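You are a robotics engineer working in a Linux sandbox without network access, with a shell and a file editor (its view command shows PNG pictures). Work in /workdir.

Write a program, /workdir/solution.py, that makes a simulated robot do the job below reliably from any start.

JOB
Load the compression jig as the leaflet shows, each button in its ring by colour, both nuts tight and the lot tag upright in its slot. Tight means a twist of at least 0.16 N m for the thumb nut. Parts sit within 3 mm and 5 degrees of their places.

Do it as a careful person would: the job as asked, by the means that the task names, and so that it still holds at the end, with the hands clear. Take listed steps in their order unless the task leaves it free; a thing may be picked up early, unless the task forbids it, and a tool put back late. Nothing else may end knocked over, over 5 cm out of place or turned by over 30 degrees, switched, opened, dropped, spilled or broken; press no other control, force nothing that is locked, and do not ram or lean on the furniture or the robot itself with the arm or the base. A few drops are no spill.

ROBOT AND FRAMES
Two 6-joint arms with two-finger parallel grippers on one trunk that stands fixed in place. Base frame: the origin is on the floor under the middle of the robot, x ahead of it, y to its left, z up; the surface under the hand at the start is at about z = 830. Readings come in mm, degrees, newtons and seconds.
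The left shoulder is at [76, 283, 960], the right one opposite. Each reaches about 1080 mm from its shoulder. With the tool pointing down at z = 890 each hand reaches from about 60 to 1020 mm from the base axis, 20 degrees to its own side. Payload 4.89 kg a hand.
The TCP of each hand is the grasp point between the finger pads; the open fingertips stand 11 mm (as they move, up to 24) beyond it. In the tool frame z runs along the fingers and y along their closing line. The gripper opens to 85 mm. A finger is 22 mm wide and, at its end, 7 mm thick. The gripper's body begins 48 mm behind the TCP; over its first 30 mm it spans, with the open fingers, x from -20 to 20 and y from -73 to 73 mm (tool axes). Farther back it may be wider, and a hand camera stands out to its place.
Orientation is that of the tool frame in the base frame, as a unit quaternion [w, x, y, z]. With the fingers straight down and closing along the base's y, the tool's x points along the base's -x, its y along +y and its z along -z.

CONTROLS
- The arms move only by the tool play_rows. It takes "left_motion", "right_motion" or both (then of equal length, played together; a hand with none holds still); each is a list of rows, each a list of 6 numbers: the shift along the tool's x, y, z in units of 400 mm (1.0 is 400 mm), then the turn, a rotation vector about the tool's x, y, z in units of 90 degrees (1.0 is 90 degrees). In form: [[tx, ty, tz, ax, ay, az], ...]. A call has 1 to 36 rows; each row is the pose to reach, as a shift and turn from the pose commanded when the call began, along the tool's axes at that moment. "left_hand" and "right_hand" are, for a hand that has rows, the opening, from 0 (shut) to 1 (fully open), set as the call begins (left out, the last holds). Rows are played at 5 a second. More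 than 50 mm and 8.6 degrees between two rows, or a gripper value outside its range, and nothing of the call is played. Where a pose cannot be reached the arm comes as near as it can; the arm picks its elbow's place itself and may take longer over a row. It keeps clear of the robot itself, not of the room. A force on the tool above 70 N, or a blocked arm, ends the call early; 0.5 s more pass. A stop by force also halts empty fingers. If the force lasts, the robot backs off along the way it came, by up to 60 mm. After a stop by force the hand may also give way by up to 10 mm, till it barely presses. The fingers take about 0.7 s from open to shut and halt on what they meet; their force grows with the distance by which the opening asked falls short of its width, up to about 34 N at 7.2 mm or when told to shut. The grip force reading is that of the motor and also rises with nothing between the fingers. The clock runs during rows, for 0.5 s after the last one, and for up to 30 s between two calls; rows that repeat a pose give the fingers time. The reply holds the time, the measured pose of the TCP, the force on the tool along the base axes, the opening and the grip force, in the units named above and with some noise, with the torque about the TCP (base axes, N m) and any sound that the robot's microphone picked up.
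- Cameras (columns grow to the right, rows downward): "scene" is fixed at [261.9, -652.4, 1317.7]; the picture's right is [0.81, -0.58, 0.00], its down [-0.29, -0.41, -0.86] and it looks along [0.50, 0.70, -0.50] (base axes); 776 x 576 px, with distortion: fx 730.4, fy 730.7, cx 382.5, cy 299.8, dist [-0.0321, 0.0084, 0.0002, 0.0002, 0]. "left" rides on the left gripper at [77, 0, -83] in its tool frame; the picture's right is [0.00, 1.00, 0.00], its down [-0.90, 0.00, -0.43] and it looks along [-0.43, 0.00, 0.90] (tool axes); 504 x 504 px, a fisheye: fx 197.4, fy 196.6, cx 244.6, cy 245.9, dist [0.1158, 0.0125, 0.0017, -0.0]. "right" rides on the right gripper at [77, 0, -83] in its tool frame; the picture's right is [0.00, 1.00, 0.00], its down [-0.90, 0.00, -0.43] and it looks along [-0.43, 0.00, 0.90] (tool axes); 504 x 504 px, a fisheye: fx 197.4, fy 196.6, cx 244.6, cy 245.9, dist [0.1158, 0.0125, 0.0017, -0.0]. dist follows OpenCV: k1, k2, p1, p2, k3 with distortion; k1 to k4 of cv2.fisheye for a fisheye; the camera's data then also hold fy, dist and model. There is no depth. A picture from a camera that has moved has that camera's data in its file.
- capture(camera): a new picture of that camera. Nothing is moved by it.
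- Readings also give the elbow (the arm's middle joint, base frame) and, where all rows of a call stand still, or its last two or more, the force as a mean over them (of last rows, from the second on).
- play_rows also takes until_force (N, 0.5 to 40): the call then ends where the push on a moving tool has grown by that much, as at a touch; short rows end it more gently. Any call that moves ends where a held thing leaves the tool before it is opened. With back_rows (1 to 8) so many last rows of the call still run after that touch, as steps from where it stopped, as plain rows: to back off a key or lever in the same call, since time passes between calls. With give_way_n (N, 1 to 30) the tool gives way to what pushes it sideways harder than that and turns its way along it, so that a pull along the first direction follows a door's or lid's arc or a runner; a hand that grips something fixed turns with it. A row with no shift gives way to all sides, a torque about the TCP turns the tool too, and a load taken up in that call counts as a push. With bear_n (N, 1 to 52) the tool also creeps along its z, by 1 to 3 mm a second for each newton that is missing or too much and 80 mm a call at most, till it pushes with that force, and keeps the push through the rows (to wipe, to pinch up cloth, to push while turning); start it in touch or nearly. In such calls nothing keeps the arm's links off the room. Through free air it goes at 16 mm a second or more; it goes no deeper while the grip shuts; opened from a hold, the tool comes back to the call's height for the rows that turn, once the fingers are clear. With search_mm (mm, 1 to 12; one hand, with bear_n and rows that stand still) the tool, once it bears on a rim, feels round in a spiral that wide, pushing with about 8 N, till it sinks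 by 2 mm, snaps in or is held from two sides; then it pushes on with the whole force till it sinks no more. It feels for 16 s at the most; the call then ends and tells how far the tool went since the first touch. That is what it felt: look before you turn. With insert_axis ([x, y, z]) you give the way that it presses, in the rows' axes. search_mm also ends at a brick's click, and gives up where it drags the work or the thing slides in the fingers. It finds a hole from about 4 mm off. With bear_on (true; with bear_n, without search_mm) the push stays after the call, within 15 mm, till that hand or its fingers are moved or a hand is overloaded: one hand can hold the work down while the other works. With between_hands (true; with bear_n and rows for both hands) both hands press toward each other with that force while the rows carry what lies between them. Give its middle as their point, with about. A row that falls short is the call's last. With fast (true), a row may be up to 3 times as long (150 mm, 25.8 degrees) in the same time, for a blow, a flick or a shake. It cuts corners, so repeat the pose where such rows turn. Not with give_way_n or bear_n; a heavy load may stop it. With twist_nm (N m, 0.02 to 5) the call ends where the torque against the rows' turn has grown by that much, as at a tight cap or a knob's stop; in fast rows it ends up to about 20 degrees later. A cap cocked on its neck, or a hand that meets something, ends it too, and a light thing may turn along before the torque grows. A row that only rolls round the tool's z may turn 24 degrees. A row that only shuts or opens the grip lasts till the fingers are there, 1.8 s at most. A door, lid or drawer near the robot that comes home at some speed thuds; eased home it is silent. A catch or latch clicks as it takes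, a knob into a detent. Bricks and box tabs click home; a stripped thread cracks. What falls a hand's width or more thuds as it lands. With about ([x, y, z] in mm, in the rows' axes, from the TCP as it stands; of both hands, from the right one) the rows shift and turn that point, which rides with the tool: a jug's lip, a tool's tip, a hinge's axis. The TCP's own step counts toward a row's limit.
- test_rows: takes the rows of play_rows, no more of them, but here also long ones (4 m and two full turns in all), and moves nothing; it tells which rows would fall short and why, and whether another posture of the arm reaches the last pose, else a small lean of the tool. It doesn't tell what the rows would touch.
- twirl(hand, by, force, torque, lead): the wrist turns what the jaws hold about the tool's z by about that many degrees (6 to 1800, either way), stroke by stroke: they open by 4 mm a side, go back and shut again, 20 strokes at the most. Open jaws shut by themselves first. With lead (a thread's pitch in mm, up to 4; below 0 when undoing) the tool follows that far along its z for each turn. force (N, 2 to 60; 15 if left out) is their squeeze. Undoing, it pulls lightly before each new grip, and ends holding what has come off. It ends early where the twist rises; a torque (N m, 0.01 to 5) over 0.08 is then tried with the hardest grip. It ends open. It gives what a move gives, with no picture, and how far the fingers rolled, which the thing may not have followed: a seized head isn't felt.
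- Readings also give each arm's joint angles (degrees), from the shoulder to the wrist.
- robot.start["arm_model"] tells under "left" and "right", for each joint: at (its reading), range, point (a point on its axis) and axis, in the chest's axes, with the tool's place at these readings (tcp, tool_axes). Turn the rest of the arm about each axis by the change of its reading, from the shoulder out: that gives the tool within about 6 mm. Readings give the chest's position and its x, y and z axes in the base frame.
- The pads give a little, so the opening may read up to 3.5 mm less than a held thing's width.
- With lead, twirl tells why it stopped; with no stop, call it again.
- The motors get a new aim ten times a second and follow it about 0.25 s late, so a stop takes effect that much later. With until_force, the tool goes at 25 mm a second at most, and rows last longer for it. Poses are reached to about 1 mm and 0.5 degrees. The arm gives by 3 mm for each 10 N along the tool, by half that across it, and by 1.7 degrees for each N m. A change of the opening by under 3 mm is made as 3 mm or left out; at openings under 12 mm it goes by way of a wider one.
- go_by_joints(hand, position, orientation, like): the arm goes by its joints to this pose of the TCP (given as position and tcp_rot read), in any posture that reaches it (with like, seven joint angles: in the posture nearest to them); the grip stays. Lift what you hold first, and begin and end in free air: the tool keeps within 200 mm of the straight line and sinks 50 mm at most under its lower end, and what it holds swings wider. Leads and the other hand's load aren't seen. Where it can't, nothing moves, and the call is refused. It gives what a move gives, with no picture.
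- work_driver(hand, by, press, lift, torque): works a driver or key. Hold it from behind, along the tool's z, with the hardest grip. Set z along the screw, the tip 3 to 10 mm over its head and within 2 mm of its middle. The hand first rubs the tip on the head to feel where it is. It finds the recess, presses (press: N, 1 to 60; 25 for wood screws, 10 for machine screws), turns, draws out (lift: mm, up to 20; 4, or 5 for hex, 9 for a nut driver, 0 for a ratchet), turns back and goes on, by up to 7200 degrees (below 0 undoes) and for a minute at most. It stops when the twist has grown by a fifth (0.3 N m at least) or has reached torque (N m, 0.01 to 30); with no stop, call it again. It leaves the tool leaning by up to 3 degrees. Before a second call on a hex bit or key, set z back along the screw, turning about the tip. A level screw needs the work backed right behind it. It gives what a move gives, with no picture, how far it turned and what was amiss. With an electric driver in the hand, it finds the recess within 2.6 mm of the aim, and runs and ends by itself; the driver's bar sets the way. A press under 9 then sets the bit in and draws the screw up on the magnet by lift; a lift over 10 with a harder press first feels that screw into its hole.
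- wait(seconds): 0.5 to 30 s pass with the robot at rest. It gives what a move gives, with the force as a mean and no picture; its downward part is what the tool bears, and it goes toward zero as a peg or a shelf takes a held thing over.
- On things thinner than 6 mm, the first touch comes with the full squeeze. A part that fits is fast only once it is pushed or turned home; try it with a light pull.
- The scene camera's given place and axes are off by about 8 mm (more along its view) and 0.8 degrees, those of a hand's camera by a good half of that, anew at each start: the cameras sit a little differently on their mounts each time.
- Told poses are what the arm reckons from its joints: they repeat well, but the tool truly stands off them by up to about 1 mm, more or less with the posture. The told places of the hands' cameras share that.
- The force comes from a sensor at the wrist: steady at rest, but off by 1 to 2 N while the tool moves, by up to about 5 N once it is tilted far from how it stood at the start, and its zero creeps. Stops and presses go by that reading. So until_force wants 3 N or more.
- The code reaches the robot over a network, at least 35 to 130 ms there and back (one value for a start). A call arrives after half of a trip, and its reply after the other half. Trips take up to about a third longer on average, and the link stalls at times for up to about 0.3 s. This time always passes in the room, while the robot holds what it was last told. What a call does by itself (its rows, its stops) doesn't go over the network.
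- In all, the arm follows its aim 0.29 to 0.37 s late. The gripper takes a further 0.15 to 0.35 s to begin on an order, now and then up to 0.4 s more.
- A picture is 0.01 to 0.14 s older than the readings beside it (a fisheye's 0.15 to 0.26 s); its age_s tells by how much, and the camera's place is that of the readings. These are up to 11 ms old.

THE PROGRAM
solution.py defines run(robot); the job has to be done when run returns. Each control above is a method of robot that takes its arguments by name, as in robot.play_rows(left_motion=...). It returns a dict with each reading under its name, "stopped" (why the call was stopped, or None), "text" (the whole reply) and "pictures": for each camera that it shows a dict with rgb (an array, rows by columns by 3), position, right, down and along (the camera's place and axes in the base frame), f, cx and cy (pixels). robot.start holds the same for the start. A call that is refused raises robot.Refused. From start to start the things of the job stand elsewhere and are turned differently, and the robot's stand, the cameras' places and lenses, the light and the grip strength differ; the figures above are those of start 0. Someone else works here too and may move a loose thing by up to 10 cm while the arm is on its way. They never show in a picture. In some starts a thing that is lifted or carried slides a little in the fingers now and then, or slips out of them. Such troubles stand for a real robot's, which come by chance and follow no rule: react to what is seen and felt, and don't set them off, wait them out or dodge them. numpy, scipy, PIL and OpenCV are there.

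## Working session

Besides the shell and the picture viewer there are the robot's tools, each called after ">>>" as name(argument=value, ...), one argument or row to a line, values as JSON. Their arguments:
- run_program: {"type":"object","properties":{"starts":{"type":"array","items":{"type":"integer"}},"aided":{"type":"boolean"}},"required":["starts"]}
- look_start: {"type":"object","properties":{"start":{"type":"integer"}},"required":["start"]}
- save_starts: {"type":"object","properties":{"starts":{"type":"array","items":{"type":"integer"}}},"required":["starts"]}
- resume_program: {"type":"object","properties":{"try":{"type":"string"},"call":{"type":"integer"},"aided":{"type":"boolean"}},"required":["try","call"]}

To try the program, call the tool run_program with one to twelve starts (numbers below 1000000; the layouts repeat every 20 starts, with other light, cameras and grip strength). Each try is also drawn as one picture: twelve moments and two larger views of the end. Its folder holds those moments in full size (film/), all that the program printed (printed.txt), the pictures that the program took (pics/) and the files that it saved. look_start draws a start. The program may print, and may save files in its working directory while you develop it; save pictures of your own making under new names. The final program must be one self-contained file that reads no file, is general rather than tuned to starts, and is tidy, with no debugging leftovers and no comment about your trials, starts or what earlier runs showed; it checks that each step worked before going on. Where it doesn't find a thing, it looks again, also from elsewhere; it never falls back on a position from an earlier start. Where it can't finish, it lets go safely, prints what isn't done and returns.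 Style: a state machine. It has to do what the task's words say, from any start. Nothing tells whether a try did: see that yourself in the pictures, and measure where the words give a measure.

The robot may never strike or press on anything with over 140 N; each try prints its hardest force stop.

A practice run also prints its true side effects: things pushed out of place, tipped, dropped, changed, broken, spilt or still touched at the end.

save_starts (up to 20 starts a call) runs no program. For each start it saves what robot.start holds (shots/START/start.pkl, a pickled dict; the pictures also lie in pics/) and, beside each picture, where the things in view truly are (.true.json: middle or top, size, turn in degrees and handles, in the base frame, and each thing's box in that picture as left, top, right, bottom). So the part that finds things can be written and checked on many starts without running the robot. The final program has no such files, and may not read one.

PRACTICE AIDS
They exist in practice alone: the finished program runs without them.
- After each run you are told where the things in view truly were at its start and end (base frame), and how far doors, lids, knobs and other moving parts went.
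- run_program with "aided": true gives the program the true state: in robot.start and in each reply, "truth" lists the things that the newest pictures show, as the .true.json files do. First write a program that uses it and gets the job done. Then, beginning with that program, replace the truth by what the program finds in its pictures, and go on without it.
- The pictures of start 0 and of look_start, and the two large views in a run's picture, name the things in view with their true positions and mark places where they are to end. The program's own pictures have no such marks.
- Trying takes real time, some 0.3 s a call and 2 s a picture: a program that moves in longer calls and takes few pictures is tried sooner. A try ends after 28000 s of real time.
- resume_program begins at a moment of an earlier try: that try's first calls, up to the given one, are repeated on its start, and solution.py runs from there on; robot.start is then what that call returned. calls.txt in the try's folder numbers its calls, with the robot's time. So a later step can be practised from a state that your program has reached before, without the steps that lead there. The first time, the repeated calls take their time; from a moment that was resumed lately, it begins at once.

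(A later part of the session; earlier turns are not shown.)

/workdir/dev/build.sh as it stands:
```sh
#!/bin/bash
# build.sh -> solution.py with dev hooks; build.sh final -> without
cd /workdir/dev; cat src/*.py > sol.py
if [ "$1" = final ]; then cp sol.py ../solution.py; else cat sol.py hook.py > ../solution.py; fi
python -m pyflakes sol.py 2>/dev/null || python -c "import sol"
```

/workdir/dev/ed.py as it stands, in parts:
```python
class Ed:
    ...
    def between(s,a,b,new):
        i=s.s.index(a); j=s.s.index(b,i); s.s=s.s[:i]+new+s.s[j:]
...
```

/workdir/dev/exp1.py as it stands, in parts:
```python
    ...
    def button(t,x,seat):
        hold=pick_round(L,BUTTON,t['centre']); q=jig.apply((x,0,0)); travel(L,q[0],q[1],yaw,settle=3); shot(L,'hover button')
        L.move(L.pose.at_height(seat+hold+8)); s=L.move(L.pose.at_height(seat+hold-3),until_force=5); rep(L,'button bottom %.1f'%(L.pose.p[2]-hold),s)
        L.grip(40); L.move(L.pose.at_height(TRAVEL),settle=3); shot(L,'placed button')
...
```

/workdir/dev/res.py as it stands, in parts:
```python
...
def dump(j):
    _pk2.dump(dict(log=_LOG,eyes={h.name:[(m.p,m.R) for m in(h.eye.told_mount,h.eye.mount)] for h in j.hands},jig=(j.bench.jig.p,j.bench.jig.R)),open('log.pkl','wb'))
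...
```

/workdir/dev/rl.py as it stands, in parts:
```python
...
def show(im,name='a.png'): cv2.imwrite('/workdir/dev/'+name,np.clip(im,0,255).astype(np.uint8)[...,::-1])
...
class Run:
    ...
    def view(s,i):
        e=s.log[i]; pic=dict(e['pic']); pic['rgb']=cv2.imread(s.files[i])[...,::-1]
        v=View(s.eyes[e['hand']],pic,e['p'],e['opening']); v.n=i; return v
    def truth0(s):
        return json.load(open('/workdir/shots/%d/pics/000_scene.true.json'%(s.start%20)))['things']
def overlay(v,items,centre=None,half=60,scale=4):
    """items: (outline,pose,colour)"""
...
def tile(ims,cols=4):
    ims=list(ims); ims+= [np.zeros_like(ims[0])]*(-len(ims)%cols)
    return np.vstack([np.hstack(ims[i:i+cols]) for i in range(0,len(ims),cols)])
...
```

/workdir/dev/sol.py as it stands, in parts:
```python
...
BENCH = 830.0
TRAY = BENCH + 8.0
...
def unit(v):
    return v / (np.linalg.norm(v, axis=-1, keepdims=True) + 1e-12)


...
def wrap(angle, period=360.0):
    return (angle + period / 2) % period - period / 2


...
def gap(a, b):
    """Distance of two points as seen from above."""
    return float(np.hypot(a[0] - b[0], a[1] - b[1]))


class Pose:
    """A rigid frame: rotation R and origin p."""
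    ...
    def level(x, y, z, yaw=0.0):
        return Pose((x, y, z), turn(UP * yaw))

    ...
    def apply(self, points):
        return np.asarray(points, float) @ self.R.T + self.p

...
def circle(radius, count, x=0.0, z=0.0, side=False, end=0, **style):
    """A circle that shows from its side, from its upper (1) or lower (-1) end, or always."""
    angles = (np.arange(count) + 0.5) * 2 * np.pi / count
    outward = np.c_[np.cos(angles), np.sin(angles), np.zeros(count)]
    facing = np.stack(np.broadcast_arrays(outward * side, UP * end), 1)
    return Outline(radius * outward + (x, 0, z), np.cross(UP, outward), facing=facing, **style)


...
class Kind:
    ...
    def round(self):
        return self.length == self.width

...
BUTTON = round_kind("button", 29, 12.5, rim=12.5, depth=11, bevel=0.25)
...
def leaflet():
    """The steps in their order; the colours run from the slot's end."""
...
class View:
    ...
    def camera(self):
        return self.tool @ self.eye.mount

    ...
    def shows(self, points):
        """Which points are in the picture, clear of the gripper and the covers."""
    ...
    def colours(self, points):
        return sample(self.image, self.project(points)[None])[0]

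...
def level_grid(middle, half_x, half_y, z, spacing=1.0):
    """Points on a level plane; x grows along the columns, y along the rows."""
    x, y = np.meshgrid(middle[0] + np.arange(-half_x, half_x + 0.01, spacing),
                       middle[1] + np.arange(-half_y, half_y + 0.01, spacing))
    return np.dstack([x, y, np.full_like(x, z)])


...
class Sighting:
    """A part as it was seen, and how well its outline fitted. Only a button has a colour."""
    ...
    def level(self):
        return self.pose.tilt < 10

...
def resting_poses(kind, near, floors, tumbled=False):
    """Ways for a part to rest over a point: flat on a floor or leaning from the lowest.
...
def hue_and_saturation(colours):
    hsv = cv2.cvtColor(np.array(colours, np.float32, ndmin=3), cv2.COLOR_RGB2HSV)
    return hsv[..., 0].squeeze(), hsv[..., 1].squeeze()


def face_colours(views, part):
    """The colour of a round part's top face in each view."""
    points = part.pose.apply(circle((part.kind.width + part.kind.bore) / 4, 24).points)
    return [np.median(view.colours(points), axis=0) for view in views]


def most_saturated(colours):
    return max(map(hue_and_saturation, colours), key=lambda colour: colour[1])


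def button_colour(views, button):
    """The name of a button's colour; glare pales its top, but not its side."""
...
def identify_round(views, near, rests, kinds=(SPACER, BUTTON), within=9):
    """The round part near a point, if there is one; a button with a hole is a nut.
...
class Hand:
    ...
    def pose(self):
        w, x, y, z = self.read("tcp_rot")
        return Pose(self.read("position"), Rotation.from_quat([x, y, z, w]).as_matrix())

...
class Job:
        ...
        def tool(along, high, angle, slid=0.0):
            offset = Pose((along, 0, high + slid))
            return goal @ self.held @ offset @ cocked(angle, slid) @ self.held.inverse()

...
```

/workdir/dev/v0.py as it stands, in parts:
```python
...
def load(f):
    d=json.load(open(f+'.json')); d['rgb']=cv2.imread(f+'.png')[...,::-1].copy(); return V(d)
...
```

View /workdir/runs/045_start80/film.png

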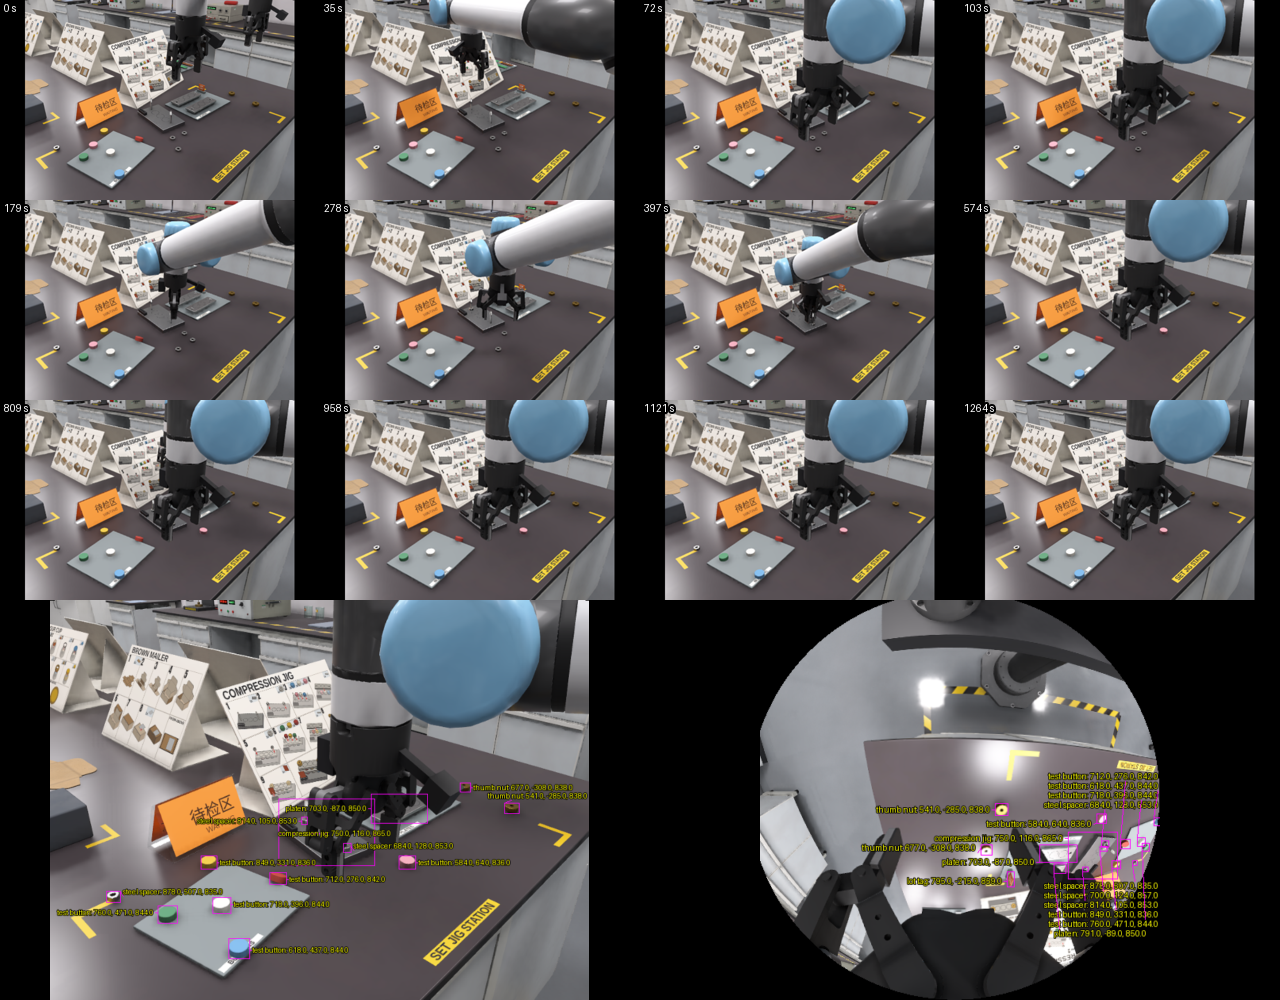

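```bash
cd /workdir; grep -v "stock" runs/045_start80/trace.txt | cut -c1-200 | sed -n 225,330p; echo ......; tail -40 runs/045_start80/trace.txt | grep -v stock | cut -c1-200
```

```text
   219 play_ l [ 499.   164.8 1039.5] w 85.2 F [-0.4  0.1 -0.2]   
   221 play_ l [ 500.     5.  1039.5] w 85.2 F [ 0.3  0.6 -0.4]   
   223 play_ l [ 690.3    5.  1039.7] w 85.2 F [-0.1 -0.1 -0.4]   
   225 play_ l [ 690.9  164.9 1040.3] w 85.2 F [0.1 0.  0. ]   
   227 play_ l [ 689.7  325.  1041. ] w 85.2 F [ 0.  -0.1  0.1]   
   229 play_ l [ 690.2  485.1 1040. ] w 85.2 F [-0.1 -0.3 -0.5]   
   231 play_ l [ 430.3  400.9 1079.8] w 85.2 F [ 0.5  0.1 -0.3]   
   232 play_ r [ 500.  -484.4 1039.3] w 85.2 F [-0.3 -0.4 -0.5]   
   234 play_ r [ 500.2 -325.5 1039.2] w 85.2 F [-0.2 -0.6  0.1]   
   236 play_ r [ 499.5 -164.8 1040. ] w 85.2 F [ 0.2 -0.4 -0.2]   
   238 play_ r [ 499.3   -5.  1040.8] w 85.2 F [-0.3 -0.4 -0.1]   
   240 play_ r [ 689.9   -5.8 1039. ] w 85.2 F [-0.1  0.1 -0.1]   
   242 play_ r [ 690.1 -164.6 1040.1] w 85.2 F [-0.2  0.  -0.1]   
   244 play_ r [ 690.6 -325.6 1040.2] w 85.2 F [ 0.  -0.2 -0.3]   
   246 play_ r [ 690.9 -484.7 1039.2] w 85.2 F [ 0.1 -0.3  0. ]   
   248 play_ r [ 781.4 -485.  1040.4] w 85.2 F [ 0.1 -0.4 -0.2]   
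   250 play_ r [ 781.4 -325.1 1039.5] w 85.2 F [-0.1 -0.3 -0.5]   
   252 play_ r [ 781.2 -165.  1039.8] w 85.2 F [-0.2 -0.6  0.1]   
   254 play_ r [ 780.2   -5.2 1040.2] w 85.2 F [-0.1 -0.3 -0.1]   
  jig [764.2 114.1 848. ] 170.25
== NEXT [pink button at -36 mm, 0 mm over the base] view 96 cpu 205
== FIND [pink button at -36 mm, 0 mm over the base] view 96 cpu 205
   256 play_ r [ 429.3 -398.9 1081.3] w 85.2 F [-0.4 -0.4  0.1]   
   257 play_ l [582.8  63.1 964.5] w 85.2 F [0.1 0.  0. ]   
   259 play_ l [583.7  63.6 965.7] w 85.2 F [-0.5  0.  -0.1]   
    identify_round -> button pink [583.7  63.7 836. ] tilt 0 yaw -4.9 s 0.75
== PICK [pink button at -36 mm, 0 mm over the base] view 98 cpu 205
   261 play_ l [583.6  63.8 966.8] w 43.2 F [ 0.  -0.1 -0.3]   
   262 play_ l [583.9  63.  854.1] w 43.2 F [0.  0.  0.3] {'until_force': 4.0}  
   263 play_ l [583.9  63.  854.3] w 27.1 F [-0.1  0.   0.6]   
   264 play_ l [584.2  63.9 941.7] w 27.1 F [ 0.   0.2 -0.6]   
  held [-0.3  0.  11.9] tilt 0.0
== CARRY [pink button at -36 mm, 0 mm over the base] view 98 cpu 205
   265 play_ l [799.1 107.6 941.3] w 27.1 F [-0.1  0.  -0.1]   
    locate_held -> button  [799.5 107.5 922.5] tilt 0 yaw -9.5 s 0.36
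    jig True 0.74 [764.2 114.1] 170.25 truth [([799.0, 107.0, 924.0], 1)]
  held [-0.4 -0.  12.6] tilt 0.0
== FIT [pink button at -36 mm, 0 mm over the base] view 99 cpu 205
   267 play_ l [799.7 108.2 942.4] w 27.1 F [-0.8 -0.2 -0.3]   
   268 play_ l [799.7 108.1 928.3] w 27.1 F [-0.5  0.5  1.4] {'until_force': 4.0}  TOUCH
!! SETBACK the part stops 55 mm over its seat and 0 mm beside it
== RECOVER [pink button at -36 mm, 0 mm over the base] view 99 cpu 205
   269 play_ l [799.7 108.1 928.3] w 27.1 F [-0.2  0.3  0.3]   
   270 play_ l [799.5 108.1 941.7] w 27.1 F [-0.3  0.2 -0.4]   
== CARRY [pink button at -36 mm, 0 mm over the base] view 99 cpu 205
   271 play_ l [799.4 108.1 942.3] w 27.1 F [-0.2  0.1 -0.6]   
    locate_held -> button  [799.6 107.8 920.2] tilt 0 yaw -9.5 s 0.45
    jig True 0.73 [764.2 114.1] 170.25 truth [([800.0, 108.0, 921.0], 0)]
  held [-0.3 -0.2 15.9] tilt 0.0
== FIT [pink button at -36 mm, 0 mm over the base] view 100 cpu 205
   273 play_ l [799.6 108.2 945.7] w 27.1 F [-0.5 -0.1 -0.6]   
   274 play_ l [799.2 108.3 928.4] w 27.1 F [-0.2  0.2  1.3] {'until_force': 4.0}  TOUCH
!! SETBACK the part stops 52 mm over its seat and 0 mm beside it
== RECOVER [pink button at -36 mm, 0 mm over the base] view 100 cpu 205
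   275 play_ l [799.2 108.3 928.5] w 27.1 F [-0.1  0.1  0.4]   
   276 play_ l [799.3 108.5 945.1] w 27.1 F [-0.2 -0.1  0.1]   
== SET_ASIDE [pink button at -36 mm, 0 mm over the base] view 100 cpu 205
   277 play_ l [582.5  63.4 944.4] w 27.1 F [0.5 0.2 0. ]   
   278 play_ l [583.9  64.  859.7] w 27.1 F [0.3 0.1 0.9] {'until_force': 4.0}  TOUCH
   279 play_ l [583.8  64.  859.7] w 40.1 F [0.  0.1 0. ]   
   280 play_ l [583.6  65.  965.8] w 40.3 F [ 0.3  0.1 -0.3]   
== FIND [pink button at -36 mm, 0 mm over the base] view 100 cpu 206
   281 play_ l [583.7  63.9 966.1] w 85.2 F [0.  0.1 0. ]   
   283 play_ l [583.6  63.8 966.3] w 85.2 F [-0.4  0.6 -0.5]   
    identify_round -> button white [583.5  64.5 836.1] tilt 0 yaw -1.3 s 0.77
== FIND [pink button at -36 mm, 0 mm over the base] view 102 cpu 206
== SEARCH [pink button at -36 mm, 0 mm over the base] view 102 cpu 206
   285 play_ l [ 500.   539.9 1039.5] w 85.2 F [ 0.3 -0.2  0.1]   
   287 play_ l [ 499.7  380.2 1040.3] w 85.2 F [-0.4  0.3  0.1]   
   289 play_ l [ 498.9  219.8 1040.2] w 85.2 F [0.1 0.3 0. ]   
   291 play_ l [ 500.7   60.4 1039.9] w 85.2 F [-0.3  0.2 -0.2]   
   293 play_ l [ 690.1   59.9 1039.7] w 85.2 F [-0.5  0.2  0.1]   
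   295 play_ l [ 690.8  220.  1040.4] w 85.2 F [-0.5 -0.1 -0.3]   
   297 play_ l [ 690.7  380.1 1040.1] w 85.2 F [-0.3 -0.2 -0.2]   
   299 play_ l [ 689.8  540.1 1040.2] w 85.2 F [ 0.1 -0.3  0. ]   
   301 play_ l [ 430.3  400.1 1080.1] w 85.2 F [ 0.  -0.1  0. ]   
   302 play_ r [ 500.1 -539.7 1039.7] w 85.2 F [-0.4  0.2  0.2]   
   304 play_ r [ 499.4 -380.  1040.5] w 85.2 F [-0.3 -0.5 -0.1]   
   306 play_ r [ 499.7 -220.2 1039.4] w 85.2 F [-0.3 -0.6 -0.1]   
   308 play_ r [ 500.2  -59.7 1039.9] w 85.2 F [-0.4 -0.5  0.2]   
   310 play_ r [ 689.8  -60.5 1039.6] w 85.2 F [-0.5 -0.1  0.2]   
   312 play_ r [ 691.  -219.6 1040.1] w 85.2 F [-0.2 -0.3  0.5]   
   314 play_ r [ 690.5 -380.4 1040.4] w 85.2 F [-0.1  0.  -0.3]   
   316 play_ r [ 690.6 -539.8 1039.7] w 85.2 F [-0.2 -0.6 -0.1]   
   318 play_ r [ 781.2 -539.5 1039.5] w 85.2 F [ 0.  -0.5  0.3]   
   320 play_ r [ 780.6 -380.4 1039.9] w 85.2 F [ 0.  -0.5  0. ]   
   322 play_ r [ 780.3 -219.4 1040.2] w 85.2 F [-0.1 -0.6 -0.1]   
   324 play_ r [ 780.3  -60.3 1040.7] w 85.2 F [-0.4 -0.5 -0.1]   
  jig [764.2 114.1 848. ] 170.25
== NEXT [pink button at -36 mm, 0 mm over the base] view 122 cpu 269
== FIND [pink button at -36 mm, 0 mm over the base] view 122 cpu 269
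   326 play_ r [ 431.1 -400.6 1080.6] w 85.2 F [ 0.3  0.2 -0.2]   
   327 play_ l [583.   63.8 966.6] w 85.2 F [0.2 0.3 0.1]   
   329 play_ l [584.   64.8 966.4] w 85.2 F [-0.1  0.2  0.1]   
    identify_round -> button pink [583.9  64.4 836.2] tilt 0 yaw 9.7 s 0.75
== PICK [pink button at -36 mm, 0 mm over the base] view 124 cpu 270
   331 play_ l [583.3  64.  965.4] w 43.2 F [0.  0.1 0.1]   
   332 play_ l [584.   64.3 855. ] w 43.2 F [0.  0.6 0.8] {'until_force': 4.0}  
   333 play_ l [584.   64.3 855.2] w 28.1 F [0.2 0.4 1.1]   
   334 play_ l [584.2  64.5 942.2] w 28.1 F [ 0.2  0.1 -0.2]   
  held [ 0.   0.  12.6] tilt 0.1
== CARRY [pink button at -36 mm, 0 mm over the base] view 124 cpu 270
   335 play_ l [799.9 107.7 941.5] w 28.1 F [-0.2  0.2  0.1]   
    locate_held -> button  [800.  107.8 922.3] tilt 0 yaw -9.7 s 0.40
    jig True 0.66 [764.2 114.1] 170.25 truth [([799.0, 108.0, 923.0], 2)]
  held [-0.   0.1 12.9] tilt 0.2
......
   544 play_ r [ 690.5 -440.2 1039.7] w 85.2 F [-0.3  0.1 -0.2]   
   546 play_ r [ 781.5 -440.3 1040.3] w 85.2 F [-0.4 -0.1  0.3]   
   548 play_ r [ 782.  -279.9 1040.5] w 85.2 F [-0.4 -0.5  0.3]   
   550 play_ r [ 782.3 -120.4 1040.9] w 85.2 F [-0.3 -0.2  0.6]   
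   552 play_ r [ 780.3   39.8 1039.9] w 85.2 F [-0.4 -0.3  0.1]   
  jig [764.2 114.1 848. ] 170.25
== NEXT [pink button at -36 mm, 0 mm over the base] view 215 cpu 559
== FIND [pink button at -36 mm, 0 mm over the base] view 215 cpu 559
   554 play_ r [ 428.9 -399.5 1079.2] w 85.2 F [0.  0.2 0. ]   
   555 play_ l [583.6  62.7 966.6] w 84.7 F [0.1 0.2 0.3]   
   557 play_ l [583.7  64.1 966.2] w 84.7 F [0.3 0.1 0.2]   
    identify_round -> button white [583.7  64.5 836.3] tilt 0 yaw -5.6 s 0.75
== FIND [pink button at -36 mm, 0 mm over the base] view 217 cpu 560
== FINISH [pink button at -36 mm, 0 mm over the base] view 217 cpu 560
   559 play_ l [ 429.5  399.4 1078.9] w 84.7 F [ 0.  -0.1 -0.1]   
END cpu 560
```

```bash
cd /workdir; cat dev/rl.py; cat dev/mk.sh; cat dev/res.py; cat dev/ed.py; cat dev/tr.sh; ls runs | tr '\n' ' '
```

```text
"""offline loader for runs made with hook.py"""
import pickle, glob, os, json, time, sys
from sol import *
np.set_printoptions(precision=2,suppress=True,linewidth=200)
def show(im,name='a.png'): cv2.imwrite('/workdir/dev/'+name,np.clip(im,0,255).astype(np.uint8)[...,::-1])
def rundir(r):
    return r if os.path.isdir(r) else sorted(glob.glob('/workdir/runs/%s*'%r))[-1]
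class Run:
    def __init__(s,r):
        s.dir=rundir(r); s.D=pickle.load(open(s.dir+'/log.pkl','rb')); s.log=s.D['log']
        s.files=sorted([f for f in glob.glob(s.dir+'/pics/*.png') if not os.path.basename(f).startswith('000_')],key=lambda f:int(os.path.basename(f).split('_')[0]))
        s.files=s.files[len(s.files)-len(s.log):]
        s.eyes={}
        for h,(t,m) in s.D['eyes'].items():
            e=Eye.__new__(Eye); e.told_mount=Pose(*t); e.mount=Pose(*m); e.calibrated=True; s.eyes[h]=e
        s.jig=s.D['jig'] and Pose(*s.D['jig'])
        s.start=int(s.dir.split('start')[-1])
    def view(s,i):
        e=s.log[i]; pic=dict(e['pic']); pic['rgb']=cv2.imread(s.files[i])[...,::-1]
        v=View(s.eyes[e['hand']],pic,e['p'],e['opening']); v.n=i; return v
    def truth0(s):
        return json.load(open('/workdir/shots/%d/pics/000_scene.true.json'%(s.start%20)))['things']
def overlay(v,items,centre=None,half=60,scale=4):
    """items: (outline,pose,colour)"""
    c=v.project(np.array(centre)) if centre is not None else np.array([252,252])
    x0,y0=int(c[0]-half),int(c[1]-half)
    M=np.array([[scale,0,-x0*scale+scale/2-.5],[0,scale,-y0*scale+scale/2-.5]],float)
    im=cv2.warpAffine(v.image,M,(int(2*half*scale),int(2*half*scale)),flags=cv2.INTER_CUBIC).clip(0,255).astype(np.uint8).copy()
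    for o,p,col in items:
        _,px,_=v.draw(o,p)
        for q in px: cv2.circle(im,tuple(np.round(M@np.r_[q,1]).astype(int).tolist()),1,col,-1)
    cv2.putText(im,str(getattr(v,'n','')),(3,14),0,0.5,(255,0,255),1)
    return im
def tile(ims,cols=4):
    ims=list(ims); ims+= [np.zeros_like(ims[0])]*(-len(ims)%cols)
    return np.vstack([np.hstack(ims[i:i+cols]) for i in range(0,len(ims),cols)])
def F(s): return 'None' if s is None else '%s %s %s tilt %.0f yaw %.1f s %.2f'%(s.kind.name,s.colour or '',s.middle.round(1),s.pose.tilt,s.pose.yaw,s.score)
#!/bin/bash
# mk.sh RUN TODO LOST [exp] : resume solution
cd /workdir/dev; ./build.sh; (cat sol.py hook.py res.py; echo "RUN='$1'; TODO=$2; LOST=$3"; cat ${4:-exp8.py}) > ../solution.py

# ===== resume helper (dev) =====
import pickle as _pk2
def resumed(robot,run):
    D=_pk2.load(open('/workdir/runs/%s/log.pkl'%run,'rb')); n=int(run.split('start')[-1])
    S=_pk2.load(open('/workdir/shots/%d/start.pkl'%(n%20),'rb'))
    now=dict(robot.start); robot.start=S
    j=Job(robot); robot.start=now
    r=robot.wait(seconds=0.5)
    for h in j.hands:
        h.reading=r; h.eye.told_mount,h.eye.mount=[Pose(*m) for m in D['eyes'][h.name]]; h.eye.calibrated=True
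    j.bench.jig=Pose(*D['jig'])
    return j
def truth(robot,hand,name):
    c=robot.capture(camera=hand.name)
    return [(t['centre'],t['tilt'],t['yaw']) for t in c['truth'] if name in t['name']]
def dump(j):
    _pk2.dump(dict(log=_LOG,eyes={h.name:[(m.p,m.R) for m in(h.eye.told_mount,h.eye.mount)] for h in j.hands},jig=(j.bench.jig.p,j.bench.jig.R)),open('log.pkl','wb'))
def rl_survey(j,run):
    import glob,os
    d='/workdir/runs/'+run; D=_pk2.load(open(d+'/log.pkl','rb')); log=D['log']
    files=sorted([f for f in glob.glob(d+'/pics/*.png') if not os.path.basename(f).startswith('000_')],key=lambda f:int(os.path.basename(f).split('_')[0])); files=files[len(files)-len(log):]
    eyes={h.name:h.eye for h in j.hands}
    for e,f in zip(log,files):
        if e['state']=='survey' and e['p'][2]>1030: j.bench.views.append(View(eyes[e['hand']],dict(e['pic'],rgb=cv2.imread(f)[...,::-1]),e['p'],e['opening']))
    T=__import__('json').load(open('/workdir/shots/%d/pics/000_scene.true.json'%(int(run.split('start')[-1])%20)))['things']
    xs=[t['centre'][0] for t in T]; j.bench.front,j.bench.back=min(xs),max(xs)
class Ed:
    def __init__(s,p): s.p='/workdir/dev/src/'+p; s.s=open(s.p).read()
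    def __enter__(s): return s
    def __exit__(s,t,*a):
        if t is None: open(s.p,'w').write(s.s)
    def between(s,a,b,new):
        i=s.s.index(a); j=s.s.index(b,i); s.s=s.s[:i]+new+s.s[j:]
    def sub(s,a,b):
        assert s.s.count(a)==1,(s.s.count(a),a); s.s=s.s.replace(a,b)
#!/bin/bash
# tr.sh run : compact trace
for d in /workdir/runs/$1*; do echo "### $(basename $d) calls $(grep -c . $d/calls.txt) $(tail -1 $d/trace.txt | cut -c1-40)"; grep "^==\|^!!" $d/trace.txt | awk '/^!!/{printf "{%s} ", substr($0,12,70); next} $2=="NEXT"{printf "| "; next} {printf "%s ", substr($2,1,1) tolower(substr($2,2,2))} END{print ""}' | sed 's/Fin Pic Car Fit Che/ok/g; s/Fin Pic Car Fit Tig Che/ok/g'; grep -v "^$" $d/printed.txt | grep "Not done\|sit right\|giving\|Error\|line \|While" | tail -6 | cut -c1-150; done
002_start0 003_start0 004_start0 005_start12 005_start15 006_start1 006_start10 006_start14 006_start16 006_start17 006_start2 006_start20 006_start4 006_start6 006_start7 007_start20 008_start20 009_start13 010_start13 011_start13 012_start13 013_start13 014_start13 015_start13 016_start13 017_start26 017_start27 017_start32 017_start35 018_start25 018_start33 019_start22 019_start46 019_start53 020_start47 020_start52 020_start55 020_start66 021_start40 021_start41 021_start42 021_start43 021_start44 021_start48 022_start40 023_start40 024_start40 025_start40 026_start42 027_start42 028_start42 029_start48 030_start41 031_start41 032_start48 033_start48 034_start48 035_start43 036_start42 037_start43 038_start43 039_start49 039_start50 039_start51 039_start54 039_start56 039_start57 040_start49 041_start49 042_start45 042_start56 042_start58 042_start59 042_start60 042_start73 043_start45 044_start45 045_start61 045_start62 045_start67 045_start70 045_start80 045_start86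 
```

```bash
cd /workdir
for f in runs/0[2-4]*/trace.txt; do awk -v f=$f '/^==/{s=$0} /^   [0-9]+ .*left the tool/{print f, substr(s,4,50), $1,$4,$5,$6,$7}' $f; done | cut -c6-150
cd dev; cat > t12.py <<'E'
from rl import *
r=Run('045_start80')
ims=[]
for i,e in enumerate(r.log):
    if e['state']=='find' and gap(e['p'],(584,64))<6 and r.log[i-1]['state']!='find':
        vs=[r.view(i),r.view(i+1)]
        b=Sighting(BUTTON,Pose.level(583.7,64.2,842.5),1)
        side = circle(BUTTON.width / 2, 36, z=-BUTTON.height / 2, side=True)
        points, outward = b.pose.apply(side.points), side.facing[:, 0]
        lit = np.vstack([v.colours(points)[(outward * unit(v.camera.p - points)).sum(1) > 0.28] for v in vs])
        print(i,button_colour(vs,b),face_colours(vs,b),np.median(lit,0),np.array(hue_and_saturation(np.median(lit,0))),[round(v.tool.yaw) for v in vs])
        ims+=[overlay(v,[],b.middle,30,4) for v in vs]
show(tile(ims[:10],5))
E
python t12.py
```

```text
020_start52/trace.txt PICK [spacer at -66 mm, 0 mm over the base] view 2 66 [787. 74.6 933.3] w
020_start66/trace.txt PICK [spacer at -66 mm, 0 mm over the base] view 3 82 [870.3 131.2 942.3] w
021_start42/trace.txt PICK [lot tag at -62 mm, 0 mm over the base] view  373 [ 840.9 -195.9 970.7]
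021_start44/trace.txt PICK [spacer at -66 mm, 20 mm over the base] view  200 [558.6 386.9 942.3] w
032_start48/trace.txt  7 [460.2 339.3 857. ]
033_start48/trace.txt  38 [528.2 206.3 945.5] w
036_start42/trace.txt HAND_OVER [lot tag at -62 mm, 0 mm over the base]  31 [ 588.3 -41.7 1015.9]
039_start50/trace.txt SET_ASIDE [spacer at -66 mm, 20 mm over the base]  201 [652.1 198.6 944.8] w
045_start70/trace.txt PICK [red button at -36 mm, 20 mm over the base] v 341 [798.7 223.7 944.6] w
045_start80/trace.txt FIT [spacer at +66 mm, 0 mm over the base] view 55 136 [699.3 123.9 901.5] w
045_start80/trace.txt CARRY [spacer at +66 mm, 0 mm over the base] view  142 [698.7 123.3 974.6] w
70 white [array([255.  , 226.15, 234.88], dtype=float32), array([254.93, 220.68, 229.9 ], dtype=float32)] [nan nan nan] [nan nan] [50, -50]
96 pink [array([252.88, 202.18, 211.5 ], dtype=float32), array([255.  , 222.29, 230.2 ], dtype=float32)] [nan nan nan] [nan nan] [-50, 50]
100 white [array([255.  , 219.24, 226.98], dtype=float32), array([255.  , 226.4 , 236.08], dtype=float32)] [nan nan nan] [nan nan] [50, -50]
122 pink [array([254.91, 208.82, 217.96], dtype=float32), array([255.  , 224.63, 232.64], dtype=float32)] [nan nan nan] [nan nan] [-50, 50]
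126 white [array([255.  , 215.02, 222.84], dtype=float32), array([255.  , 215.3 , 224.83], dtype=float32)] [nan nan nan] [nan nan] [50, -50]
137 white [array([255.  , 221.02, 228.87], dtype=float32), array([255.  , 207.32, 216.75], dtype=float32)] [nan nan nan] [nan nan] [50, -50]
159 white [array([254.99, 244.36, 253.17], dtype=float32), array([254.96, 233.36, 243.73], dtype=float32)] [nan nan nan] [nan nan] [50, -50]
181 pink [array([240.  , 193.95, 202.39], dtype=float32), array([255.  , 229.81, 237.81], dtype=float32)] [nan nan nan] [nan nan] [-50, 50]
185 white [array([255.  , 215.01, 222.92], dtype=float32), array([254.79, 211.97, 221.35], dtype=float32)] [nan nan nan] [nan nan] [50, -50]
215 white [array([246.01, 206.07, 213.64], dtype=float32), array([254.83, 228.03, 238.28], dtype=float32)] [nan nan nan] [nan nan] [50, -50]
numpy/_core/fromnumeric.py:3860: RuntimeWarning: Mean of empty slice.
  return _methods._mean(a, axis=axis, dtype=dtype,
numpy/_core/_methods.py:136: RuntimeWarning: invalid value encountered in divide
  ret = um.true_divide(
```

View /workdir/dev/a.png

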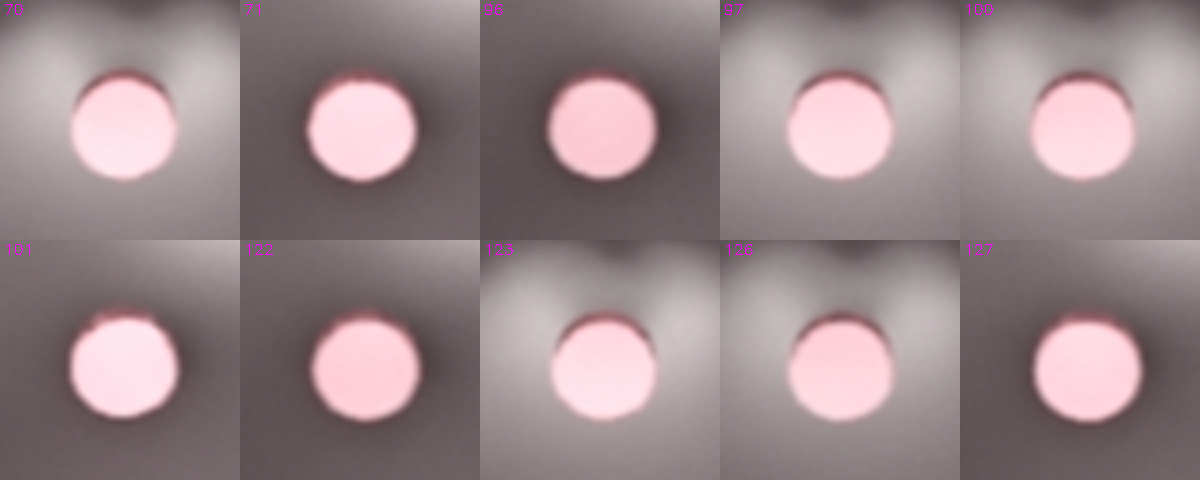

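```bash
cd /workdir/dev; cat > t13.py <<'E'
"""collect colour features of buttons in close looks and survey views"""
from rl import *
import multiprocessing as mp, warnings
warnings.simplefilter('ignore')
NAMES='pink white blue red yellow green'.split()
def work(d):
    try: r=Run(d)
    except Exception as e: return []
    T=r.truth0(); B=[t for t in T if 'button' in t['name']]
    P=pickle.load(open('order.pkl','rb')) if os.path.exists('order.pkl') else None
    out=[]
    i=0; L=r.log
    while i<len(L):
        e=L[i]
        if e['state']=='find':
            j=i
            while j<len(L) and L[j]['state']=='find' and gap(L[j]['p'],e['p'])<4 and j-i<4: j+=1
            vs=[r.view(k) for k in range(i,j)]
            near=[(k,t) for k,t in enumerate(B) if gap(t['centre'],e['p'])<8]
            if len(vs)>=2 and (near or (r.start==80 and gap(e['p'],(584,64))<6)):
                s=identify_round(vs,np.r_[e['p'][:2],840],lambda kind,p:resting_poses(kind,p,[BENCH,TRAY]),(BUTTON,),12)
                if s and s.kind is BUTTON:
                    step=leaflet()[e['step']]
                    out.append((d,list(range(i,j)),s.pose.p,s.pose.R,s.colour,step.colour,near[0][0] if near else -1))
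            i=j
        else: i+=1
    return out
if __name__=='__main__':
    ds=[d for d in sorted(glob.glob('/workdir/runs/0*')) if os.path.exists(d+'/log.pkl') and os.path.basename(d)[:3] in('018','021','039','042','045')]
    with mp.Pool(8) as p: res=sum(p.map(work,ds),[])
    pickle.dump(res,open('colours.pkl','wb'))
    from collections import Counter
    print(len(res),Counter((x[4],x[5]) for x in res))
E
nproc; time python t13.py
```

```text
2
156 Counter({('pink', 'pink'): 28, ('white', 'white'): 25, ('blue', 'blue'): 24, ('red', 'red'): 23, ('yellow', 'yellow'): 23, ('green', 'green'): 23, ('white', 'pink'): 10})
real	0m22.756s
user	0m43.052s
sys	0m1.497s
```

```bash
cd /workdir/dev; cat > t14.py <<'E'
from rl import *
import warnings; warnings.simplefilter('ignore')
res=pickle.load(open('colours.pkl','rb'))
runs={}
def side_colour(vs,b,least,z=0.5):
    side = circle(BUTTON.width / 2, 72, z=-BUTTON.height*z, side=True)
    points, outward = b.pose.apply(side.points), side.facing[:, 0] @ b.pose.R.T
    lit = np.vstack([v.colours(points)[(outward * unit(v.camera.p - points)).sum(1) > least] for v in vs])
    return np.median(lit,0)
ims=[]
for lab in ('pink','white'):
  print(lab)
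  for d,idx,p,R,col,want,k in res:
    if want!=lab: continue
    r=runs.setdefault(d,None) or Run(d); runs[d]=r
    vs=[r.view(i) for i in idx]; b=Sighting(BUTTON,Pose(p,R),1)
    f=min(face_colours(vs,b),key=np.max); s=side_colour(vs,b,0.2)
    print(d[-11:],idx[0],col[0],'z%.0f t%2.0f'%(p[2],b.pose.tilt),'face',f.round().astype(int),'%4.0f %.2f'%hue_and_saturation(f),'side',s.round().astype(int),'%4.0f %.2f'%hue_and_saturation(s))
E
python t14.py
```

```text
pink
018_start25 40 p z850 t 0 face [255 239 246]  335 0.06 side [167 114 115]  359 0.32
018_start33 42 p z850 t 0 face [229 158 169]  351 0.31 side [126  84  90]  352 0.33
021_start40 40 p z850 t 0 face [239 176 178]  358 0.26 side [139  98  97]    1 0.31
021_start41 32 p z842 t 0 face [228 148 153]  356 0.35 side [120  80  85]  353 0.34
021_start42 40 p z842 t 0 face [239 175 190]  345 0.27 side [114  77  84]  348 0.32
021_start43 36 p z850 t 0 face [254 179 196]  346 0.30 side [126  90  99]  345 0.29
021_start44 34 p z847 t22 face [243 170 182]  350 0.30 side [189 132 145]  347 0.30
021_start48 36 p z850 t 0 face [242 189 196]  352 0.22 side [133  91  93]  358 0.31
039_start49 32 p z850 t 0 face [255 203 213]  349 0.20 side [154 108 111]  355 0.30
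039_start50 40 p z850 t 0 face [226 169 184]  344 0.25 side [119  88  95]  345 0.27
039_start51 39 p z842 t 0 face [240 163 174]  351 0.32 side [114  77  82]  351 0.33
039_start54 42 p z842 t 0 face [231 176 190]  345 0.24 side [115  80  88]  346 0.31
039_start56 32 p z850 t 0 face [229 150 152]  358 0.34 side [109  74  73]    1 0.33
039_start57 43 p z842 t 0 face [242 181 191]  350 0.25 side [119  76  80]  354 0.36
042_start45 34 p z850 t 0 face [255 184 181]    2 0.29 side [141  92  89]    4 0.37
042_start56 32 p z850 t 0 face [229 150 152]  359 0.35 side [116  78  77]    1 0.33
042_start58 34 p z850 t 0 face [245 198 213]  341 0.19 side [147 103 110]  351 0.30
042_start59 32 p z842 t 0 face [233 165 167]  358 0.29 side [106  69  69]    0 0.35
042_start60 40 p z851 t 0 face [222 155 164]  352 0.30 side [115  80  83]  354 0.31
042_start73 34 p z850 t 0 face [216 152 166]  347 0.30 side [111  80  87]  348 0.28
045_start61 32 p z842 t 0 face [188 121 128]  354 0.36 side [94 60 64]  352 0.36
045_start62 40 p z842 t 0 face [237 180 194]  345 0.24 side [130  81  90]  349 0.37
045_start67 40 p z850 t 0 face [223 177 191]  342 0.21 side [130  95 102]  348 0.27
045_start70 40 w z850 t 0 face [239 202 226]  320 0.15 side [130 101 117]  327 0.22
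045_start70 66 w z850 t 0 face [242 204 230]  319 0.16 side [127 100 115]  326 0.22
045_start70 92 w z850 t 0 face [236 200 225]  318 0.16 side [128  99 115]  327 0.23
045_start80 66 p z850 t 0 face [242 179 189]  350 0.26 side [137  97 101]  353 0.29
045_start80 70 w z843 t 0 face [255 226 235]  342 0.11 side [154 106 112]  353 0.31
045_start80 96 p z842 t 0 face [253 202 211]  349 0.20 side [146 101 108]  351 0.31
045_start80 100 w z842 t 0 face [255 219 227]  347 0.14 side [153 107 113]  353 0.30
045_start80 122 p z842 t 0 face [255 209 218]  348 0.18 side [153 106 112]  352 0.31
045_start80 126 w z842 t 0 face [255 215 223]  348 0.16 side [149 104 110]  351 0.30
045_start80 137 w z842 t 0 face [255 221 229]  346 0.13 side [153 107 113]  352 0.30
045_start80 159 w z843 t 0 face [255 233 243]  332 0.09 side [161 112 119]  351 0.30
045_start80 181 p z843 t 0 face [240 194 202]  349 0.19 side [141  98 103]  353 0.31
045_start80 185 w z842 t 0 face [255 212 221]  347 0.17 side [148 104 110]  352 0.30
045_start80 215 w z843 t 0 face [246 206 214]  349 0.16 side [149 104 109]  354 0.30
045_start86 40 p z850 t 0 face [244 189 198]  350 0.22 side [128  96  98]  356 0.25
white
018_start25 45 w z850 t 0 face [254 254 254]   66 0.00 side [192 185 171]   39 0.11
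018_start33 47 w z850 t 0 face [247 238 233]   22 0.06 side [126 117 113]   19 0.10
021_start40 45 w z850 t 0 face [249 245 234]   44 0.06 side [151 146 132]   43 0.13
021_start41 44 w z850 t 0 face [248 243 244]  352 0.02 side [160 157 154]   32 0.04
021_start42 45 w z850 t 0 face [246 249 248]  161 0.01 side [145 146 144]   89 0.01
021_start43 41 w z850 t 0 face [255 255 255]  221 0.00 side [138 136 135]   19 0.02
021_start44 43 w z850 t 0 face [250 251 248]   77 0.01 side [136 136 133]   66 0.02
021_start48 41 w z850 t 0 face [255 255 255]   71 0.00 side [157 152 142]   38 0.10
039_start49 37 w z850 t 0 face [251 251 249]   79 0.01 side [155 151 144]   39 0.08
039_start50 45 w z850 t 0 face [230 236 237]  187 0.03 side [121 125 124]  169 0.03
039_start51 56 w z850 t 0 face [240 234 231]   23 0.04 side [121 116 113]   21 0.07
039_start54 47 w z850 t 0 face [219 224 228]  207 0.04 side [130 134 134]  177 0.03
039_start56 37 w z850 t 0 face [230 214 196]   32 0.15 side [117 109  98]   35 0.16
039_start57 48 w z850 t 0 face [232 232 228]   62 0.02 side [127 124 117]   39 0.08
042_start45 39 w z850 t 0 face [250 238 215]   40 0.14 side [132 122 105]   38 0.21
042_start56 37 w z850 t 0 face [230 214 197]   31 0.14 side [116 108  98]   33 0.16
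042_start58 39 w z850 t 0 face [240 241 247]  231 0.03 side [159 153 150]   19 0.06
042_start59 37 w z850 t 0 face [240 237 218]   53 0.09 side [122 121 109]   55 0.10
042_start60 49 w z850 t 0 face [250 247 236]   45 0.06 side [123 120 112]   43 0.09
042_start73 39 w z850 t 0 face [218 217 213]   47 0.02 side [101 102 100]   97 0.03
045_start61 37 w z850 t 0 face [255 255 255]  108 0.00 side [157 157 152]   55 0.03
045_start62 45 w z850 t 0 face [255 255 255]  168 0.00 side [158 154 151]   25 0.04
045_start67 45 w z850 t 0 face [255 255 255]  308 0.00 side [150 150 148]   58 0.01
045_start70 97 w z850 t 0 face [239 252 255]  191 0.06 side [143 157 162]  196 0.12
045_start86 45 w z850 t 0 face [238 241 236]   96 0.02 side [137 140 133]   85 0.05
```

```bash
cd /workdir/dev; cat > t15.py <<'E'
from rl import *
import warnings; warnings.simplefilter('ignore')
from collections import defaultdict
res=pickle.load(open('colours.pkl','rb'))
def side_colour(vs,b,least):
    side = circle(BUTTON.width / 2, 72, z=-BUTTON.height/2, side=True)
    points, outward = b.pose.apply(side.points), side.facing[:, 0] @ b.pose.R.T
    lit = np.vstack([v.colours(points)[(outward * unit(v.camera.p - points)).sum(1) > least] for v in vs])
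    return np.median(lit,0)
ros=lambda c: np.log(c[0]*c[2]/c[1]**2)/2
S=defaultdict(list); last=None; wrong=0; n=0
for d,idx,p,R,col,want,k in res:
    if d!=last:
        r=Run(d); last=d
        sv=[r.view(i) for i,e in enumerate(r.log) if e['state']=='survey' and e['p'][2]>1030]
    b=Sighting(BUTTON,Pose(p,R),1)
    sets=[('close',[r.view(i) for i in idx])]
    if k>=0:
        sh=[v for v in sv if v.shows(level_grid(p,14,14,p[2],14)).all()]; sh.sort(key=lambda v:gap(v.camera.p,p))
        sets.append(('survey',sh[:2]+[v for v in sh[2:3] if gap(v.camera.p,p)<220]))
    for name,vs in sets:
        f=min(face_colours(vs,b),key=np.max); s=side_colour(vs,b,0.2)
        h,sat=most_saturated([f,s])
        S[name,want].append((wrap(h-60)+60,sat,ros(f),ros(s),max(ros(f),ros(s))))
        n+=1
        if button_colour(vs,b)!=want: wrong+=1; print('wrong',d[-11:],name,want,button_colour(vs,b))
for k in sorted(S):
    a=np.array(S[k]); print(k,len(a),'min',np.nanmin(a,0),'max',np.nanmax(a,0),'nan',np.isnan(a).any(1).sum())
print(wrong,n)
E
python t15.py | tail -22
```

```text
wrong 045_start70 close pink white
wrong 045_start70 close pink white
wrong 045_start80 close pink white
wrong 045_start80 close pink white
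wrong 045_start80 close pink white
wrong 045_start80 close pink white
wrong 045_start80 close pink white
wrong 045_start80 close pink white
wrong 045_start80 close pink white
('close', 'blue') 24 min [202.59   0.37  -0.12  -0.09  -0.09] max [213.5    0.5   -0.04  -0.01  -0.01] nan 0
('close', 'green') 23 min [122.26   0.32  -0.45  -0.41  -0.41] max [154.31   0.43  -0.33  -0.28  -0.28] nan 0
('close', 'pink') 38 min [-33.94   0.22   0.04   0.16   0.16] max [3.74 0.37 0.25 0.28 0.28] nan 0
('close', 'red') 23 min [1.38 0.53 0.33 0.22 0.33] max [6.95 0.7  0.4  0.46 0.46] nan 0
('close', 'white') 25 min [18.55  0.01 -0.04 -0.05 -0.04] max [207.13   0.21   0.01   0.02   0.02] nan 0
('close', 'yellow') 23 min [39.29  0.57 -0.43 -0.42 -0.42] max [56.06  0.74 -0.29 -0.24 -0.24] nan 0
('survey', 'blue') 24 min [199.78   0.33  -0.14  -0.11  -0.09] max [212.23   0.49  -0.04  -0.01  -0.01] nan 0
('survey', 'green') 23 min [118.89   0.31  -0.42  -0.42  -0.4 ] max [156.78   0.44  -0.31  -0.2   -0.2 ] nan 0
('survey', 'pink') 28 min [-45.03   0.19  -0.     0.12   0.12] max [4.5  0.37 0.21 0.27 0.27] nan 0
('survey', 'red') 23 min [2.65 0.53 0.22 0.23 0.28] max [8.12 0.73 0.4  0.49 0.49] nan 0
('survey', 'white') 25 min [12.3   0.01 -0.04 -0.04 -0.04] max [221.22   0.19   0.01   0.01   0.01] nan 0
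('survey', 'yellow') 23 min [38.95  0.47 -0.45 -0.39 -0.35] max [52.37  0.73 -0.16 -0.17 -0.16] nan 0
10 302
```

```bash
cd /workdir/dev; python - <<'E'
from ed import Ed
with Ed('e_round.py') as e:
    e.between('def button_colour','def hollow','''def button_colour(views, button):
    """The name of a button's colour; glare pales its top, but not its side.

    Red and pink have less green than lies midway between their red and blue, however warm the light.
    """
    colours = [min(face_colours(views, button), key=np.max)]
    side = circle(BUTTON.width / 2, 72, z=-BUTTON.height / 2, side=True)
    points, outward = button.pose.apply(side.points), side.facing[:, 0] @ button.pose.R.T
    lit = np.vstack([view.colours(points)[(outward * unit(view.camera.p - points)).sum(1) > 0.2]
                     for view in views])
    if len(lit):
        colours.append(np.median(lit, axis=0))
    hue, saturation = most_saturated(colours)
    if any(red * blue > 1.13 * green ** 2 for red, green, blue in colours):
        return "red" if saturation > 0.45 else "pink"
    if saturation < (0.34 if hue < 85 else 0.22):
        return "white"
    return "yellow" if hue < 85 else "green" if hue < 178 else "blue"


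''')
E
./build.sh; python t15.py | tail -1
cd ..; for f in runs/0{39,42,45}*/trace.txt; do awk -v f=$f '/^== CHECK/{s=$0} /locate_seated -> button/{print $NF, f, substr(s,10,40)}' $f; done | sort -n | head -12;  for f in runs/0{39,42,45}*/trace.txt; do awk '/locate_seated -> button/{print $NF}' $f; done | wc -l
```

```text
0 302
0.47 runs/039_start54/trace.txt [blue button at +36 mm, 0 mm over the ba
0.47 runs/039_start54/trace.txt [pink button at -36 mm, 0 mm over the ba
0.47 runs/039_start54/trace.txt [white button at +0 mm, 0 mm over the ba
0.50 runs/045_start67/trace.txt [green button at +36 mm, 20 mm over the 
0.53 runs/039_start57/trace.txt [green button at +36 mm, 20 mm over the 
0.54 runs/039_start54/trace.txt [green button at +36 mm, 20 mm over the 
0.54 runs/042_start56/trace.txt [green button at +36 mm, 20 mm over the 
0.54 runs/045_start62/trace.txt [green button at +36 mm, 20 mm over the 
0.54 runs/045_start67/trace.txt [white button at +0 mm, 0 mm over the ba
0.55 runs/039_start51/trace.txt [white button at +0 mm, 0 mm over the ba
0.55 runs/045_start86/trace.txt [blue button at +36 mm, 0 mm over the ba
0.56 runs/039_start50/trace.txt [pink button at -36 mm, 0 mm over the ba
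198
```

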